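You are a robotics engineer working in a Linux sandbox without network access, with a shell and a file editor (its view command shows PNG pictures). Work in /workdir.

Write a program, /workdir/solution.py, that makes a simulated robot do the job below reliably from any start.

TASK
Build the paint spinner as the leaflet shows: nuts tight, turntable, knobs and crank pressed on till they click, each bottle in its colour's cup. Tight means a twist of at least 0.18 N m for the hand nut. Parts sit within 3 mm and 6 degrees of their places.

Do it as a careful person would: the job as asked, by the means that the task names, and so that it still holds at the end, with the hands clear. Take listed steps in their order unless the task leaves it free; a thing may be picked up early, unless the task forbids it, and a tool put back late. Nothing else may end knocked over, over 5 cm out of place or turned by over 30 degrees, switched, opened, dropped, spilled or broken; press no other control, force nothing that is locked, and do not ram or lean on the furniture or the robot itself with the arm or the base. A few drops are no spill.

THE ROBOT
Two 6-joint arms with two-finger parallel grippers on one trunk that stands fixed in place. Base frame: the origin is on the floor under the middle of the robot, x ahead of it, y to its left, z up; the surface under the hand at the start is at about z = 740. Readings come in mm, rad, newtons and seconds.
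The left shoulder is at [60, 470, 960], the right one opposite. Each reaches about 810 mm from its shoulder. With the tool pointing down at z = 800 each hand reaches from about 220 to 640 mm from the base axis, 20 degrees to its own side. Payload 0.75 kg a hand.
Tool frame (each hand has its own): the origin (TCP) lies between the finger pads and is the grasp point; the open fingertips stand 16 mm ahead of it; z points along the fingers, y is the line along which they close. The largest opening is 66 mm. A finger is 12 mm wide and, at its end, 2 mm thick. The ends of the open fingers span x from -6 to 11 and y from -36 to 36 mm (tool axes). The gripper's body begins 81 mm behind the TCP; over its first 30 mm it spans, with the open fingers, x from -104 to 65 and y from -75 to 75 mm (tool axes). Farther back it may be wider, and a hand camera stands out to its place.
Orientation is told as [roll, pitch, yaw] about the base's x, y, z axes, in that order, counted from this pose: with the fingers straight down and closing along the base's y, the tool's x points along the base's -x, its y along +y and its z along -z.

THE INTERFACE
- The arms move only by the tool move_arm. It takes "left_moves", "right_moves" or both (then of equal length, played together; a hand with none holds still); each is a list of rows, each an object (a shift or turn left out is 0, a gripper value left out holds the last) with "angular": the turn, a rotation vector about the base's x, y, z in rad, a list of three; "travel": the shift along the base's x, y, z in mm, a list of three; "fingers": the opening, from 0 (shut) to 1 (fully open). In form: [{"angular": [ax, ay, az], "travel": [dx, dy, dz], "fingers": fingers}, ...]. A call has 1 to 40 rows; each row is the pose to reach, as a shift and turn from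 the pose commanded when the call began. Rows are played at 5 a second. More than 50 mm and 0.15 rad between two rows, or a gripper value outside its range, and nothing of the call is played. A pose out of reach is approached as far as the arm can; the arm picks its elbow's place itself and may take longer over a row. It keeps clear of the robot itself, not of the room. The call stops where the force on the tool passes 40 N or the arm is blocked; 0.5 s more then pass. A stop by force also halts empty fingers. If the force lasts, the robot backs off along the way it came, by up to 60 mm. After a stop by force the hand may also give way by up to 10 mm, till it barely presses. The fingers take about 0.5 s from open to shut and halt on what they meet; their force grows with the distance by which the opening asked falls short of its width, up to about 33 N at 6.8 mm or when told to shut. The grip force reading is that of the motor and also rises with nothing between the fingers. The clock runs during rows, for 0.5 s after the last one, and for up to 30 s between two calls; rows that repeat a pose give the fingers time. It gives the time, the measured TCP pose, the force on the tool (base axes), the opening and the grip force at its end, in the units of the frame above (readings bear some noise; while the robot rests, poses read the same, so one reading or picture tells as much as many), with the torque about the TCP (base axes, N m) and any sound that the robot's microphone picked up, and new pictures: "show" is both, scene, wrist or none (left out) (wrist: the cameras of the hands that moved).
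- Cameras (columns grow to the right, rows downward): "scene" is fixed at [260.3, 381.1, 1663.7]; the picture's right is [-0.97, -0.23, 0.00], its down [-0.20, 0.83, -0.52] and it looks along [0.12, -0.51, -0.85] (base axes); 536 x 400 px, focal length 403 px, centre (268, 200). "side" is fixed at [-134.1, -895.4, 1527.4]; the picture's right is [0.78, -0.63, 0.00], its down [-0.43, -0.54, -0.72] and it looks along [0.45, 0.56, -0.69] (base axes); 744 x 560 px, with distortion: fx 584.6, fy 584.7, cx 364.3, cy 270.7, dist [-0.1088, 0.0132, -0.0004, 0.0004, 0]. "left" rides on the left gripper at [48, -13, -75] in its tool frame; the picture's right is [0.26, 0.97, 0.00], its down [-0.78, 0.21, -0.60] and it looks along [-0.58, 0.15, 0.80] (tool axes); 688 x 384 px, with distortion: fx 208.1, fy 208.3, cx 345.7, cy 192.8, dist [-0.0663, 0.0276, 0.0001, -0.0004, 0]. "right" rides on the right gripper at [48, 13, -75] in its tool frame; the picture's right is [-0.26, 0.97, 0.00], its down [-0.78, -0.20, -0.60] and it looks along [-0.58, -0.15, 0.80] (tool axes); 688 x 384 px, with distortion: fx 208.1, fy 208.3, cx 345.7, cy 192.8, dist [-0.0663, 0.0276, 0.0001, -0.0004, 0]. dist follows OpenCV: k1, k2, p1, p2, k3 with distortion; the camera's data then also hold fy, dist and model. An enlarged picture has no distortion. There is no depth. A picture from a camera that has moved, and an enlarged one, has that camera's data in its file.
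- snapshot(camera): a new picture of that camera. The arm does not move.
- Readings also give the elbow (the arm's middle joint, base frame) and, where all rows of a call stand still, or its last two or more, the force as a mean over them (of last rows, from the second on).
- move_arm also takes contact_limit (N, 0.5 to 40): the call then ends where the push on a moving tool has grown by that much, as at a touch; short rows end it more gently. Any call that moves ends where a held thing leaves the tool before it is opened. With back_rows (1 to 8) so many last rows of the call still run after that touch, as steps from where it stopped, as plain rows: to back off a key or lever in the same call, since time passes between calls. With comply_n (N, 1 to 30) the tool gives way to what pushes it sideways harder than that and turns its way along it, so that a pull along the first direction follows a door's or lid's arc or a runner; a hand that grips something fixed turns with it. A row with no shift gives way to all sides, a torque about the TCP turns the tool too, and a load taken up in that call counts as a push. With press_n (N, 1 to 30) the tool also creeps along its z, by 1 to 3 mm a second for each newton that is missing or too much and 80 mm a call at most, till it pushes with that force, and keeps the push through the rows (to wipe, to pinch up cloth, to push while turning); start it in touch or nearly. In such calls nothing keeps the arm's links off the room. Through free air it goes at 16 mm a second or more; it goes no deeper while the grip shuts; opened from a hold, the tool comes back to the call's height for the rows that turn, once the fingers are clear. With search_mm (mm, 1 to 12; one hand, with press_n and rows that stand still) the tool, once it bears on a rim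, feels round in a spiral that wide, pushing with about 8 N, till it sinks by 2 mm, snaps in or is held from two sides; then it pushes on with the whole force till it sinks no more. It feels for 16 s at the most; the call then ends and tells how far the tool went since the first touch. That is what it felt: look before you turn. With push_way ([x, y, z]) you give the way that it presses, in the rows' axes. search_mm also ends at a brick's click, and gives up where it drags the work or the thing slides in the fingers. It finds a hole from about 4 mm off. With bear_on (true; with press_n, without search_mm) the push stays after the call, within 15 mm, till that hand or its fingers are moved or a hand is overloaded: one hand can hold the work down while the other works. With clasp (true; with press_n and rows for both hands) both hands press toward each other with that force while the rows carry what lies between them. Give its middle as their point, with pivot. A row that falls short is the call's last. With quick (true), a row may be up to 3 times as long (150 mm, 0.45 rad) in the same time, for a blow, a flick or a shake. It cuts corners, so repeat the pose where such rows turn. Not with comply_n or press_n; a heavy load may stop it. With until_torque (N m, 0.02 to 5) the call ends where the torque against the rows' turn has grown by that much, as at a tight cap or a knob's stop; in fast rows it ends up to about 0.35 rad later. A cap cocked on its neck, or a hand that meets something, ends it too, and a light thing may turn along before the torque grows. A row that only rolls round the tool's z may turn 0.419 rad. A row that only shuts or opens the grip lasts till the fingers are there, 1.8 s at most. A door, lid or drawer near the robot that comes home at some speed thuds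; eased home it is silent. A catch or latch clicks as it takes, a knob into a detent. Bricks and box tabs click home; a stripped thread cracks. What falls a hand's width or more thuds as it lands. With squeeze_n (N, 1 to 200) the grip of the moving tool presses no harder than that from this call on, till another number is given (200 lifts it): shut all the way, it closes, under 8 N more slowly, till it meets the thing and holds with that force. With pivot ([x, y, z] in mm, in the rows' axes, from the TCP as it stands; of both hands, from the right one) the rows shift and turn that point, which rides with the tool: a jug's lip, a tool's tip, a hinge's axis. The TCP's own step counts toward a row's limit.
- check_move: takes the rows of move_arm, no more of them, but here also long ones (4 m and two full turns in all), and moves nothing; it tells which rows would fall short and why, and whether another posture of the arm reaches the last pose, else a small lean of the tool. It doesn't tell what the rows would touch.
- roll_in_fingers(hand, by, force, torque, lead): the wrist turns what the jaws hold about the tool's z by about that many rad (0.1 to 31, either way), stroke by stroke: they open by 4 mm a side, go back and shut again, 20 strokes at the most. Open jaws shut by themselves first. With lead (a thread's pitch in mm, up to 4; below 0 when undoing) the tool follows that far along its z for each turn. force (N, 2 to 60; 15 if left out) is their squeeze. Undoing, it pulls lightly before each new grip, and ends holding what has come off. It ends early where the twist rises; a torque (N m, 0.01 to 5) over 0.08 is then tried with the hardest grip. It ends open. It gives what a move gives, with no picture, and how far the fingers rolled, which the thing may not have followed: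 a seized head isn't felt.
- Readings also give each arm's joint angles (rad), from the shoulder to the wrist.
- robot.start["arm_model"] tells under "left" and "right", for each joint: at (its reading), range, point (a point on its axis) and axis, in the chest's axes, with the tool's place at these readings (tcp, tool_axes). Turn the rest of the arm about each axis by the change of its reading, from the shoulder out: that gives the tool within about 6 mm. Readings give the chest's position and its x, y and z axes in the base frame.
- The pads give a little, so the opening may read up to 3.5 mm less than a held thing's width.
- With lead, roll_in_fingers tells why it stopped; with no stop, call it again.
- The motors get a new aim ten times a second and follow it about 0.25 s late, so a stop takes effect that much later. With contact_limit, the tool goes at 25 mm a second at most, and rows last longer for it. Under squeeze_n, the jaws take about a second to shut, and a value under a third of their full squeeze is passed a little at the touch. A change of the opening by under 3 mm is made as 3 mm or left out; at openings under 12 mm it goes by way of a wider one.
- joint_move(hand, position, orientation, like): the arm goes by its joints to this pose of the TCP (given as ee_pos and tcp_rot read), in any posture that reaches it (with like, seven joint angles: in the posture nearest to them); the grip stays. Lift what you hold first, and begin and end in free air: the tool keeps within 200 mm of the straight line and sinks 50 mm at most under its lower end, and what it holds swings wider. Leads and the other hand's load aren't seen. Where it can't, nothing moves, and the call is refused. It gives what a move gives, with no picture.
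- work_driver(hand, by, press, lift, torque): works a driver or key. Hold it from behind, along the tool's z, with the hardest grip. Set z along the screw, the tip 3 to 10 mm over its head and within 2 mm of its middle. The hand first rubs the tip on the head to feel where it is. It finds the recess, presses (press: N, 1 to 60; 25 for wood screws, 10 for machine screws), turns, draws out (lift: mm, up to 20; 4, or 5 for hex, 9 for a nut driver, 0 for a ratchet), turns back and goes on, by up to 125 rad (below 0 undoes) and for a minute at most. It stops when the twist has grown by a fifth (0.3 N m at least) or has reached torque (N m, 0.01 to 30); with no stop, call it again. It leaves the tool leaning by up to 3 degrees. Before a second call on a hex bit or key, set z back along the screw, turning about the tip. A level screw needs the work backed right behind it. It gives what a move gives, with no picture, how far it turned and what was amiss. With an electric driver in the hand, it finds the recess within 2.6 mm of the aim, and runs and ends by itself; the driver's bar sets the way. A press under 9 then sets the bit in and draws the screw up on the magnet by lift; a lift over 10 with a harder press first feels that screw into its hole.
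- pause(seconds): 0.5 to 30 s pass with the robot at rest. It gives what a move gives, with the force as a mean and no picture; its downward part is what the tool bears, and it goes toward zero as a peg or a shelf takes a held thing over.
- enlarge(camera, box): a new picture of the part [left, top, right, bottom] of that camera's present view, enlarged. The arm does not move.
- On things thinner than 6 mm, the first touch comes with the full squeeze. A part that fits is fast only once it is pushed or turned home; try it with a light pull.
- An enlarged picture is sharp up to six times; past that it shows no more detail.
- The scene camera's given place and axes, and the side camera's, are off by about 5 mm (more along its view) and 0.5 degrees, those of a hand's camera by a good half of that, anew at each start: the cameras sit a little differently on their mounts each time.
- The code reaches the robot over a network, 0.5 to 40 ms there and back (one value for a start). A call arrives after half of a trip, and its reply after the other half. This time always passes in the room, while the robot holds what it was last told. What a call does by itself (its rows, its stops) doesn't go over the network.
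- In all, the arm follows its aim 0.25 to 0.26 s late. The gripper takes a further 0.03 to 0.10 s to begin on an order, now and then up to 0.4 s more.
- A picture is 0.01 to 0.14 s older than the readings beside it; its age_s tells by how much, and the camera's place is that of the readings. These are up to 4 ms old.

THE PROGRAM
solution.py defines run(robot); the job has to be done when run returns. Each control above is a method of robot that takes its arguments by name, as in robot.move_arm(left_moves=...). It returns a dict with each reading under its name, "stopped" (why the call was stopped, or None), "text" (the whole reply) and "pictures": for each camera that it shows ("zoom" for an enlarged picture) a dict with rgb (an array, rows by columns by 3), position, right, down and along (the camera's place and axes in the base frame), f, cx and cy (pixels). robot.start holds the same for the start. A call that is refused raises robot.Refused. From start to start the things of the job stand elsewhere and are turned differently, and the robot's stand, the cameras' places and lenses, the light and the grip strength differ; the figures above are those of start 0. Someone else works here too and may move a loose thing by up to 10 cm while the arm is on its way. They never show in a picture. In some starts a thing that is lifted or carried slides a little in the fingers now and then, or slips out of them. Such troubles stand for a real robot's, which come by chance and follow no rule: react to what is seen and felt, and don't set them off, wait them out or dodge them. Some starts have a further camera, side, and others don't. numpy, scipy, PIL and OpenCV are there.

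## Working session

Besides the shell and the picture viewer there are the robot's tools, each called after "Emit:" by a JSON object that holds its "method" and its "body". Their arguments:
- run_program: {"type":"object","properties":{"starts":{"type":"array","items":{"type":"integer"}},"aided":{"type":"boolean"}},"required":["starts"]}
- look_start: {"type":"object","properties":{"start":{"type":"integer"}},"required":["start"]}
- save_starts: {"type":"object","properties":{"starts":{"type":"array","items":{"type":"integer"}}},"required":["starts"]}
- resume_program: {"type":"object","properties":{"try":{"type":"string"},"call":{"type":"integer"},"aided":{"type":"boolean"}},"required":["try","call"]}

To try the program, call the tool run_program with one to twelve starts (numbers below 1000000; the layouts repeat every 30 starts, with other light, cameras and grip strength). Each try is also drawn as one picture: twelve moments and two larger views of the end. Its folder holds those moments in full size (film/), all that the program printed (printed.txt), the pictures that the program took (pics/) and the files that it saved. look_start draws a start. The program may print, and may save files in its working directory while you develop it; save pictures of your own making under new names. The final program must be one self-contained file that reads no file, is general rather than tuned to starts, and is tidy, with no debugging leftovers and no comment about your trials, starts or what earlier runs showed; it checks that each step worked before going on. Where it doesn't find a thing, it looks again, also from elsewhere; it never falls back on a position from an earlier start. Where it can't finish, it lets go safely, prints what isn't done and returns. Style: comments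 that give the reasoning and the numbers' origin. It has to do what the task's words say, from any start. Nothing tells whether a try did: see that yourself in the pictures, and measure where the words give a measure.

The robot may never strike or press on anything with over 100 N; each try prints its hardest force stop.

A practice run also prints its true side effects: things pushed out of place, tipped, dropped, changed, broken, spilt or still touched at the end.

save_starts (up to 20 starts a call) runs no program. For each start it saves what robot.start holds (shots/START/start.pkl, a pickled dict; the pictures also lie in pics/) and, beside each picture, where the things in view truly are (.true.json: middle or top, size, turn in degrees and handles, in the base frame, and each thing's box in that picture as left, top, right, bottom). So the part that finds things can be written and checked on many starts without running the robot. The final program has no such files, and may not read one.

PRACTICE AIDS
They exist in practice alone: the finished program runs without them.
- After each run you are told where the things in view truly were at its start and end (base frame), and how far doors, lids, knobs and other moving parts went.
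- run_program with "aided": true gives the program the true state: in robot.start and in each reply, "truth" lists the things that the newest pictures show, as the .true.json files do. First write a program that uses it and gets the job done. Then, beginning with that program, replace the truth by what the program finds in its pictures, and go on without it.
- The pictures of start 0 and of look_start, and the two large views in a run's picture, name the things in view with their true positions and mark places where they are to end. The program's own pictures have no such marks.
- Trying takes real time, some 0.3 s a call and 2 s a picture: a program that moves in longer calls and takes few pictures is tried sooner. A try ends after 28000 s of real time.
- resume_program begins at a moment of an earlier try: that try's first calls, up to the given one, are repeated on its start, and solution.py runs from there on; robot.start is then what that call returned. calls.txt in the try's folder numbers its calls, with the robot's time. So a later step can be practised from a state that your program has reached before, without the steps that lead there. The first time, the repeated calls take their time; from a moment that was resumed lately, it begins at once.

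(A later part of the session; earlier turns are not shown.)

```bash
cd /workdir && wc -l src/* && cat build.sh
```

```text
    1 src/ORDER
   98 src/a_geom.py
  153 src/b_shape.py
  205 src/c_arm.py
  152 src/c_parts.py
  260 src/d_see.py
   85 src/e_cal.py
   49 src/f_start.py
   98 src/g_find.py
  138 src/h_room.py
  204 src/i_plan.py
  152 src/j_bench.py
  155 src/k_hands.py
 1750 total
#!/bin/bash
# usage: build.sh [experiment files...]
cd /workdir; cat $(cat src/ORDER) "$@" > solution.py; python3 -m py_compile solution.py && wc -l solution.py
```

```bash
cd /workdir && cat src/a_geom.py src/b_shape.py src/c_parts.py
```

```text
import copy
from functools import cache, cached_property
from itertools import product
from typing import NamedTuple

import cv2
import numpy as np
from scipy.spatial.transform import Rotation


# ---------------------------------------------------------------------------------------------
# Poses are 4 x 4 matrices in mm. A twist is (turn in rad, shift in mm).
# ---------------------------------------------------------------------------------------------

UPWARD = np.array([0.0, 0.0, 1.0])


def rx(a):
    c, s = np.cos(a), np.sin(a)
    return np.array([[1, 0, 0], [0, c, -s], [0, s, c]])


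def ry(a):
    c, s = np.cos(a), np.sin(a)
    return np.array([[c, 0, s], [0, 1, 0], [-s, 0, c]])


def rz(a):
    c, s = np.cos(a), np.sin(a)
    return np.array([[c, -s, 0], [s, c, 0], [0, 0, 1]])


def rot(vector):
    return cv2.Rodrigues(np.array(vector, float))[0]


def rotvec(R):
    return Rotation.from_matrix(R[:3, :3]).as_rotvec()


def pose(R=None, p=(0, 0, 0)):
    M = np.eye(4)
    if R is not None:
        M[:3, :3] = R
    M[:3, 3] = p
    return M


def shift(x=0.0, y=0.0, z=0.0):
    return pose(None, (x, y, z))


def inv(M):
    return pose(M[:3, :3].T, -M[:3, :3].T @ M[:3, 3])


def apply(M, X):
    return np.asarray(X) @ M[:3, :3].T + M[:3, 3]


def from_twist(d):
    return pose(rot(d[:3]), d[3:])


def to_twist(M):
    return np.r_[rotvec(M), M[:3, 3]]


def adjoint(M):
    """Turns a small twist given in the frame M into the same motion in the parent frame."""
    R, (x, y, z) = M[:3, :3], M[:3, 3]
    A = np.zeros((6, 6))
    A[:3, :3] = A[3:, 3:] = R
    A[3:, :3] = np.array([[0, -z, y], [z, 0, -x], [-y, x, 0]]) @ R
    return A


def unit(v):
    v = np.asarray(v, float)
    return v / np.maximum(np.linalg.norm(v, axis=-1, keepdims=True), 1e-12)


def wrap(a, period=2 * np.pi):
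    return (a + period / 2) % period - period / 2


def heading(v):
    return np.arctan2(v[1], v[0])


def swing(a, b):
    """The smallest turn that takes the direction a to b."""
    axis = np.cross(a, b)
    return rot(unit(axis) * np.arctan2(np.linalg.norm(axis), np.dot(a, b)))


def tilt_of(M):
    return np.arccos(np.clip(M[2, 2], -1, 1))


# ---------------------------------------------------------------------------------------------
# Shapes: turned solids, blocks and toothed discs, with their edges as a camera sees them.
# ---------------------------------------------------------------------------------------------

def box_points(low, high, spacing):
    axes = [np.linspace(a, b, int((b - a) / spacing) + 2) for a, b in zip(low, high)]
    X = np.stack(np.meshgrid(*axes), -1).reshape(-1, 3)
    return X[((X == low) | (X == high)).any(1)]


class Shape:
    def __init__(self):
        self.cones = np.zeros((0, 6))       # x, y, r0, z0, r1, z1: the surfaces that hide things
        self.boxes = np.zeros((0, 6))       # low corner, high corner
        self.cone_colours, self.box_colours, self.lathes, self.lines = [], [], [], []

    def lathe(self, profile, colour, at=(0, 0), skip=()):
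        """A turned solid. The profile's (r, z) points run outward, upward and back inward;
        skip lists the points at which the picture shows no edge."""
        P = np.array(profile, float)
        step = unit(np.diff(P, axis=0))
        closed = np.allclose(P[0], P[-1])
        self.lathes.append((np.array(at, float), P, np.c_[step[:, 1], -step[:, 0]], colour, set(skip), closed))
        self.cones = np.r_[self.cones, np.c_[np.tile(at, (len(P) - 1, 1)), P[:-1], P[1:]]]
        self.cone_colours += [colour] * (len(P) - 1)
        return self

    def prism(self, outline, z0, z1, colour, uprights=True):
        """The edges of a flat part, from its anticlockwise outline."""
        A = np.array(outline, float)
        B = np.roll(A, -1, 0)
        side = np.c_[unit(B - A)[:, ::-1] * (1, -1), np.zeros(len(A))]
        up = np.tile(UPWARD, (len(A), 1))
        level = lambda P, z: np.c_[P, np.full(len(P), z)]
        self.lines.append((level(A, z1), level(B, z1), side, up, colour))
        self.lines.append((level(A, z0), level(B, z0), side, -up, colour))
        if uprights:
            self.lines.append((level(A, z0), level(A, z1), side, np.roll(side, 1, 0), colour))
        return self

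    def block(self, low, high, colour):
        (x0, y0, z0), (x1, y1, z1) = low, high
        self.boxes = np.r_[self.boxes, [[*low, *high]]]
        self.box_colours.append(colour)
        return self.prism([(x0, y0), (x1, y0), (x1, y1), (x0, y1)], z0, z1, colour)

    def sheet(self, half_x, half_y, colour):
        """A level rectangle at z = 0, of which only the top shows its colour."""
        self.block((-half_x, -half_y, -0.4), (half_x, half_y, -0.3), colour)
        A, B, side, up, _ = self.lines[-3]
        self.lines[-3:] = [(A, B, up + 0.01 * side, 0.01 * side - up, colour)]
        return self

    def teeth(self, count, flank, z0, z1, colour):
        """A toothed disc; flank lists (radius, half width of a tooth) from root to tip."""
        half = [(r, np.arcsin(w / r)) for r, w in flank]
        tooth = [(r, -a) for r, a in half] + half[::-1]
        outline = [(r * np.cos(a + k), r * np.sin(a + k))
                   for k in np.arange(count) * 2 * np.pi / count for r, a in tooth]
        r = flank[0][0] - 0.2
        self.cones = np.r_[self.cones, [[0, 0, 0, z0, r, z0], [0, 0, r, z0, r, z1], [0, 0, r, z1, 0, z1]]]
        self.cone_colours += [colour] * 3
        return self.prism(outline, z0, z1, colour, uprights=False)

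    @cached_property
    def points(self):
        """Points all over the surface, about 2 mm apart."""
        out = []
        for x, y, r0, z0, r1, z1 in self.cones:
            for share in np.linspace(0, 1, int(np.hypot(r1 - r0, z1 - z0) / 2) + 2):
                r, z = r0 + (r1 - r0) * share, z0 + (z1 - z0) * share
                a = np.linspace(0, 2 * np.pi, int(np.pi * r) + 4)
                out.append(np.c_[x + r * np.cos(a), y + r * np.sin(a), z + 0 * a])
        out += [box_points(box[:3], box[3:], 2) for box in self.boxes]
        return np.concatenate(out + [line[0] for line in self.lines])

    @cached_property
    def middle(self):
        return (self.points.min(0) + self.points.max(0)) / 2

    @cached_property
    def size(self):
        return np.ptp(self.points, axis=0).max()

    def edges(self, eye, spacing):
        """Points on the creases and outlines that face the eye (given in the shape's frame).
        Returns their places, directions, outward normals (zero for a crease) and colours."""
        out = []
        for at, P, N, colour, skip, closed in self.lathes:
            e = eye - np.r_[at, 0]
            for i, (r, z) in enumerate(P[:len(P) - closed]):
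                if r < 0.5 or i in skip:
                    continue
                na, nb = N[i - 1 if i or closed else 0], N[min(i, len(N) - 1)]
                count = int(np.clip(2 * np.pi * r / spacing, 10, 120))
                a = (np.arange(count) + 0.5) * 2 * np.pi / count
                c, s = np.cos(a), np.sin(a)
                X = np.c_[r * c, r * s, np.full(count, z)]
                Na, Nb = (np.c_[n[0] * c, n[0] * s, np.full(count, n[1])] for n in (na, nb))
                fa, fb = ((e - X) * Na).sum(1) > 0, ((e - X) * Nb).sum(1) > 0
                keep = (fa | fb) if na @ nb < 0.75 or i in (0, len(P) - 1) else (fa != fb)
                out.append(((X + np.r_[at, 0])[keep], np.c_[-s, c, 0 * c][keep],
                            (unit(Na + Nb) * (fa != fb)[:, None])[keep], colour))
            for a, b, (nr, nz) in zip(P[:-1], P[1:], N):
                cos = (nr * a[0] + nz * (a[1] - e[2])) / (nr * np.hypot(e[0], e[1]) + 1e-9)
                if nr < 0.05 or abs(cos) >= 1:
                    continue
                count = max(1, int(round(np.linalg.norm(b - a) / spacing)))
                r, z = (a + np.outer((np.arange(count) + 0.5) / count, b - a)).T
                for turn in heading(e) + np.array([-1, 1]) * np.arccos(cos):
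                    c, s = np.cos(turn), np.sin(turn)
                    along = unit([(b - a)[0] * c, (b - a)[0] * s, (b - a)[1]])
                    out.append((np.c_[r * c + at[0], r * s + at[1], z], np.tile(along, (count, 1)),
                                np.tile([nr * c, nr * s, nz], (count, 1)), colour))
        for A, B, Na, Nb, colour in self.lines:
            fa, fb = ((eye - A) * Na).sum(1) > 0, ((eye - A) * Nb).sum(1) > 0
            count = np.clip(np.round(np.linalg.norm(B - A, axis=1) / spacing), 1, 45).astype(int) * (fa | fb)
            k = np.repeat(np.arange(len(A)), count)
            share = (np.arange(len(k)) - np.repeat(np.cumsum(count) - count, count) + 0.5) / count[k]
            out.append((A[k] + (B - A)[k] * share[:, None], unit(B - A)[k],
                        (unit(Na + Nb) * (fa != fb)[:, None])[k], colour))
        return (*(np.concatenate([o[k] for o in out]) for k in range(3)),
                np.concatenate([np.full(len(o[0]), o[3]) for o in out]))

    def hit(self, eye, rays, colours=None):
        """The least t at which eye + t * ray meets the shape, inf where it doesn't. With a colour
        for each ray, only the surfaces of that colour count."""
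        t = np.full((len(rays), len(self.cones) + len(self.boxes)), np.inf)
        rays = np.where(abs(rays) < 1e-9, 1e-9, rays)
        dx, dy, dz = rays.T[:, :, None]
        x, y, r0, z0, r1, z1 = self.cones.T
        ex, ey, flat = eye[0] - x, eye[1] - y, abs(z1 - z0) < 1e-6
        with np.errstate(all="ignore"):
            level = (z0 - eye[2]) / dz
            r = np.hypot(ex + level * dx, ey + level * dy)
            best = np.where(flat & (level > 0) & ((r - r0) * (r - r1) <= 0), level, np.inf)
            k = (r1 - r0) / (z1 - z0)
            r = r0 + k * (eye[2] - z0)
            a, b = dx * dx + dy * dy - (k * dz) ** 2, ex * dx + ey * dy - r * k * dz
            root = np.sqrt(b * b - a * (ex * ex + ey * ey - r * r))
            for s in ((-b - root) / a, (-b + root) / a):
                z = eye[2] + s * dz
                best = np.minimum(best, np.where(~flat & (s > 0) & ((z - z0) * (z - z1) <= 0), s, np.inf))
        t[:, :len(self.cones)] = best
        for k, box in enumerate(self.boxes):
            ta, tb = (box[:3] - eye) / rays, (box[3:] - eye) / rays
            near, far = np.minimum(ta, tb).max(1), np.maximum(ta, tb).min(1)
            t[:, len(self.cones) + k] = np.where((near <= far) & (near > 0), near, np.inf)
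        if colours is not None:
            t[colours[:, None] != np.array(self.cone_colours + self.box_colours)] = np.inf
        return t.min(1)


# ---------------------------------------------------------------------------------------------
# The kit. Sizes (mm) and colours were measured in the hand cameras' pictures. A part's frame has
# its origin in the middle of its foot and z along its axis.
# ---------------------------------------------------------------------------------------------

TABLE, MAT, PLATE = 740.0, 746.0, 748.0     # heights of the table, the parts' mats and the base's top
WOOD = np.array([160, 135, 98], np.float32)     # the table's colour, by which the cameras are balanced
HUES = {        # hue and its half width in degrees, least saturation
    "red": (358, 12, 0.34), "orange": (24, 7, 0.56), "yellow": (49, 8, 0.52), "green": (125, 22, 0.3),
    "teal": (175, 14, 0.3), "blue": (215, 15, 0.36), "purple": (268, 16, 0.26), "pink": (340, 11, 0.22),
}


def ramp(x, zero, one):
    return np.clip((x - zero) / (one - zero), 0, 1)


def colour_match(name, h, s, v):
    band = lambda middle, half: ramp(abs(wrap(h - middle, 360)), half + 6, half - 2)
    if name in HUES:
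        middle, half, least = HUES[name]
        return band(middle, half) * ramp(s, least - 0.06, least + 0.06) * ramp(v, 0.05, 0.1)
    blueness = s * np.cos(np.radians(h - 218))
    if name == "plate":
        return ramp(v, 0.68, 0.6) * ramp(v, 0.15, 0.2) * ramp(blueness, -0.06, 0) * ramp(s, 0.35, 0.25)
    if name == "white":
        return ramp(s, 0.32, 0.26) * ramp(v + 0.12 * band(45, 22), 0.5, 0.58)
    if name == "black":
        return np.maximum(ramp(v, 0.48, 0.38) * ramp(s, 0.15, 0.1), ramp(v, 0.19, 0.14) * ramp(s, 0.4, 0.3))
    if name == "wood":
        return band(36, 5) * ramp(s, 0.22, 0.28) * ramp(s, 0.58, 0.52) * ramp(v, 0.15, 0.22)
    if name == "mat":
        return band(12, 16) * ramp(s, 0.09, 0.13) * ramp(s, 0.32, 0.26) * ramp(v, 0.12, 0.18) * ramp(v, 0.62, 0.55)
    return 0 * h


PIN_Y = 10.1                                    # the pins and posts stand in a row along the base's x
CRANK_X, DOUBLE_X, SPINDLE_X, POST_X = 75.3, 15.1, -45.1, 137.5
PIN_TOP, POST_TOP, CUP_TOP = 28.2, 54.5, 17.5
THROW = 29.4                                    # from the crank's hub to its pin
CUPS = {"red": (48.2, -63), "yellow": (90.3, -63), "blue": (132.4, -63)}
WHEEL = [(41.6, 3.1), (45, 2.1), (47.3, 0.82)]      # the flanks of the 30-tooth wheels
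PINION = [(11.6, 2.16), (15, 2.29), (17.5, 0.84)]   # and of the 10-tooth pinions


def rod(r, z0, z1, bevel):
    return [(r, z0), (r, z1 - bevel), (r - bevel, z1), (0, z1)]


def fittings(shape):
    """Adds what stands on the base's plate."""
    for x in (CRANK_X, DOUBLE_X, SPINDLE_X):
        shape.lathe(rod(3, 0, PIN_TOP, 1.6), "steel", (x, PIN_Y), skip=(0, 1))
    for x in (-POST_X, POST_X):
        shape.lathe(rod(3, 0, POST_TOP, 1.3), "steel", (x, PIN_Y), skip=(0, 1))
    for colour, place in CUPS.items():
        shape.lathe([(15.8, 0), (15.8, CUP_TOP), (12.6, CUP_TOP), (12.6, 0)], colour, place, skip=(3,))
    return shape


def bridge_shape():
    shape = Shape().block((-150, -23.1, 0), (150, 23.1, 5.8), "green")
    shape.lathe([(12.55, 5.8), (12.55, 12), (8.1, 12), (8.1, 7)], "green", (SPINDLE_X, 0), skip=(3,))
    for x, r in ((CRANK_X, 10.15), (-POST_X, 3.1), (POST_X, 3.1)):
        shape.lathe([(r + 1, 5.82), (r, 5.82), (r, 5.5)], "green", (x, 0), skip=(0, 2))
    return shape


def nut_shape():
    shape = Shape().teeth(12, [(12, 3.08), (12.8, 0.3)], 6, 14.8, "black")
    shape.lathe([(12.5, 6), (12.5, 14.5)], "black", skip=(0, 1)).lathe([(0, 0), (7, 0), (7, 6)], "black", skip=(1, 2))
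    return shape.lathe([(5, 14.9), (3.25, 14.9), (3.25, 12)], "black", skip=(0, 2))


def bottle_shape(colour):
    return (Shape().lathe([(0, 0), (11, 0), (11.9, 1), (11.9, 46), (7.6, 51.7)], colour, skip=(4,))
            .lathe([(7.6, 51.7), (7.6, 61), (4, 61), (1.9, 75), (0, 75)], "white"))


BASE, FITTINGS = fittings(Shape().sheet(154.7, 84.8, "plate")), fittings(Shape())
SHAPES = {
    "base": BASE,
    "crank gear": Shape().teeth(30, WHEEL, 2.2, 10, "red")
    .lathe([(9.3, 10), (9.3, 50.6), (8.7, 51.2)] + rod(6, 51.2, 60, 0.8), "red"),
    "double gear": Shape().teeth(30, WHEEL, 13.5, 21.2, "yellow")
    .lathe([(9.85, 21.2), (9.85, 32.7), (3.2, 32.7), (3.2, 21.2)], "yellow", skip=(3,))
    .lathe([(0, 0), (11.5, 0), (11.5, 13.5)], "yellow", skip=(1, 2)),
    "spindle": Shape().teeth(10, PINION, 11.9, 21.8, "blue").lathe([(0, 0), (10.4, 0), (10.4, 11.9)], "blue", skip=(2,))
    .lathe([(7.95, 21.8), (7.95, 52.9), (7.35, 53.5)] + rod(5.4, 53.5, 63.8, 0.8), "blue"),
    "spacer": Shape().lathe([(3.4, 0), (8.6, 0), (9, 0.5), (9, 33.3), (8.6, 33.8), (3.4, 33.8), (3.4, 0)], "white", skip=(2, 3)),
    "bridge": bridge_shape(),
    "nut": nut_shape(),
    "guard": Shape().lathe([(13.6, 0), (67.6, 0), (75.1, 44), (71.9, 44), (65.2, 3), (13.6, 3), (13.6, 0)], "teal"),
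    "turntable": Shape().lathe([(0, 0), (38, 0), (38, 3), (8.75, 3), (8, 20.7), (0, 20.7)], "purple"),
    "dish": Shape().lathe([(9.5, 0.3), (40.9, 0), (54.3, 14), (40.7, 0.6), (9.5, 0.3)], "white", skip=(1,)),
    "knob": Shape().lathe([(0, 0), (18.05, 0), (18.05, 2), (13, 2), (13, 20.6), (12.05, 22.55), (0, 22.55)], "pink"),
    "crank": Shape().lathe([(0, 0)] + rod(10.55, 0, 16.6, 1), "orange").block((8, -7.55, 0), (35.9, 7.55, 8.3), "orange")
    .lathe(rod(4, 8.3, 21, 0.6), "orange", (THROW, 0)),
    "grip": Shape().lathe([(4.6, 8), (4.6, 0), (6.9, 0), (7.85, 1), (7.85, 25.4), (6.8, 27.4), (0, 27.4)], "black", skip=(0,)),
    **{colour + " bottle": bottle_shape(colour) for colour in CUPS},
}


# The ways in which each part can rest, as turns from upright about its y (or x) in degrees: the
# faces of its convex hull that have its centre of mass above them.
RESTS = {
    "crank gear": [0], "double gear": [0], "spindle": [0, 105], "spacer": [0, 90], "bridge": [0, (18, 0), (-18, 0)],
    "nut": [0, 35], "guard": [0], "turntable": [0], "dish": [0], "knob": [0, 104], "crank": [0, (90, 0), (-90, 0)],
    "grip": [0, 90], **{colour + " bottle": [0, 90] for colour in CUPS},
}
TEETH = {"crank gear": 30, "double gear": 30, "spindle": 10, "nut": 12}
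NOT_ROUND = ("bridge", "crank")
KIT = list(RESTS) + ["spacer", "nut"]


def colour_of(kind):
    return SHAPES[kind].cone_colours[0]


def resting(kind, rest, yaw, place):
    """The pose of a part that rests so, with its middle over the place."""
    shape = SHAPES[kind]
    about_x, about_y = np.radians(rest if isinstance(rest, tuple) else (0, rest))
    R = rz(yaw) @ ry(about_y) @ rx(about_x)
    return pose(R, place - np.r_[(R @ shape.middle)[:2], (shape.points @ R[2]).min()])


# A finger's sections, from its silhouettes in the other hand's camera: z, least and greatest x,
# and how far it reaches outward from its pad. Then the rest of the hand, as boxes.
TIP = 16.0
FINGER = np.array([(TIP, -6, 8, 2.5), (6, -7, 11, 6.5), (-14, -14, 15, 15.5), (-34, -22, 20, 23.5),
                   (-49, -28, 28, 26), (-70, -21, 21, 27)])
HAND_BOXES = [((-35, -78, -97), (25, 78, -71)), ((40, -24, -90), (65, 24, -69)), ((-42, -28, -132), (20, 28, -71)),
              ((-118, -28, -125), (-85, 28, -93)), ((-85, -28, -130), (-42, 28, -103)), ((-42, -42, -230), (42, 42, -143))]


def finger_points(opening, heights):
    """Points round both fingers at these values of the tool's z."""
    low, high, thick = (np.interp(-np.asarray(heights), -FINGER[:, 0], FINGER[:, k]) for k in (1, 2, 3))
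    ring = [np.c_[low + (high - low) * along, opening / 2 + thick * out, heights]
            for along in (0, 0.33, 0.67, 1) for out in (0, 0.5, 1) if along in (0, 1) or out != 0.5]
    return np.concatenate(ring), np.concatenate(ring) * (1, -1, 1)


def finger_shape(opening):
    shape = Shape()
    for (z1, *_), (z0, low, high, thick) in zip(FINGER[:-1], FINGER[1:]):
        shape.block((low, opening / 2, z0), (high, opening / 2 + thick, z1), "black")
        shape.block((low, -opening / 2 - thick, z0), (high, -opening / 2, z1), "black")
    return shape
```

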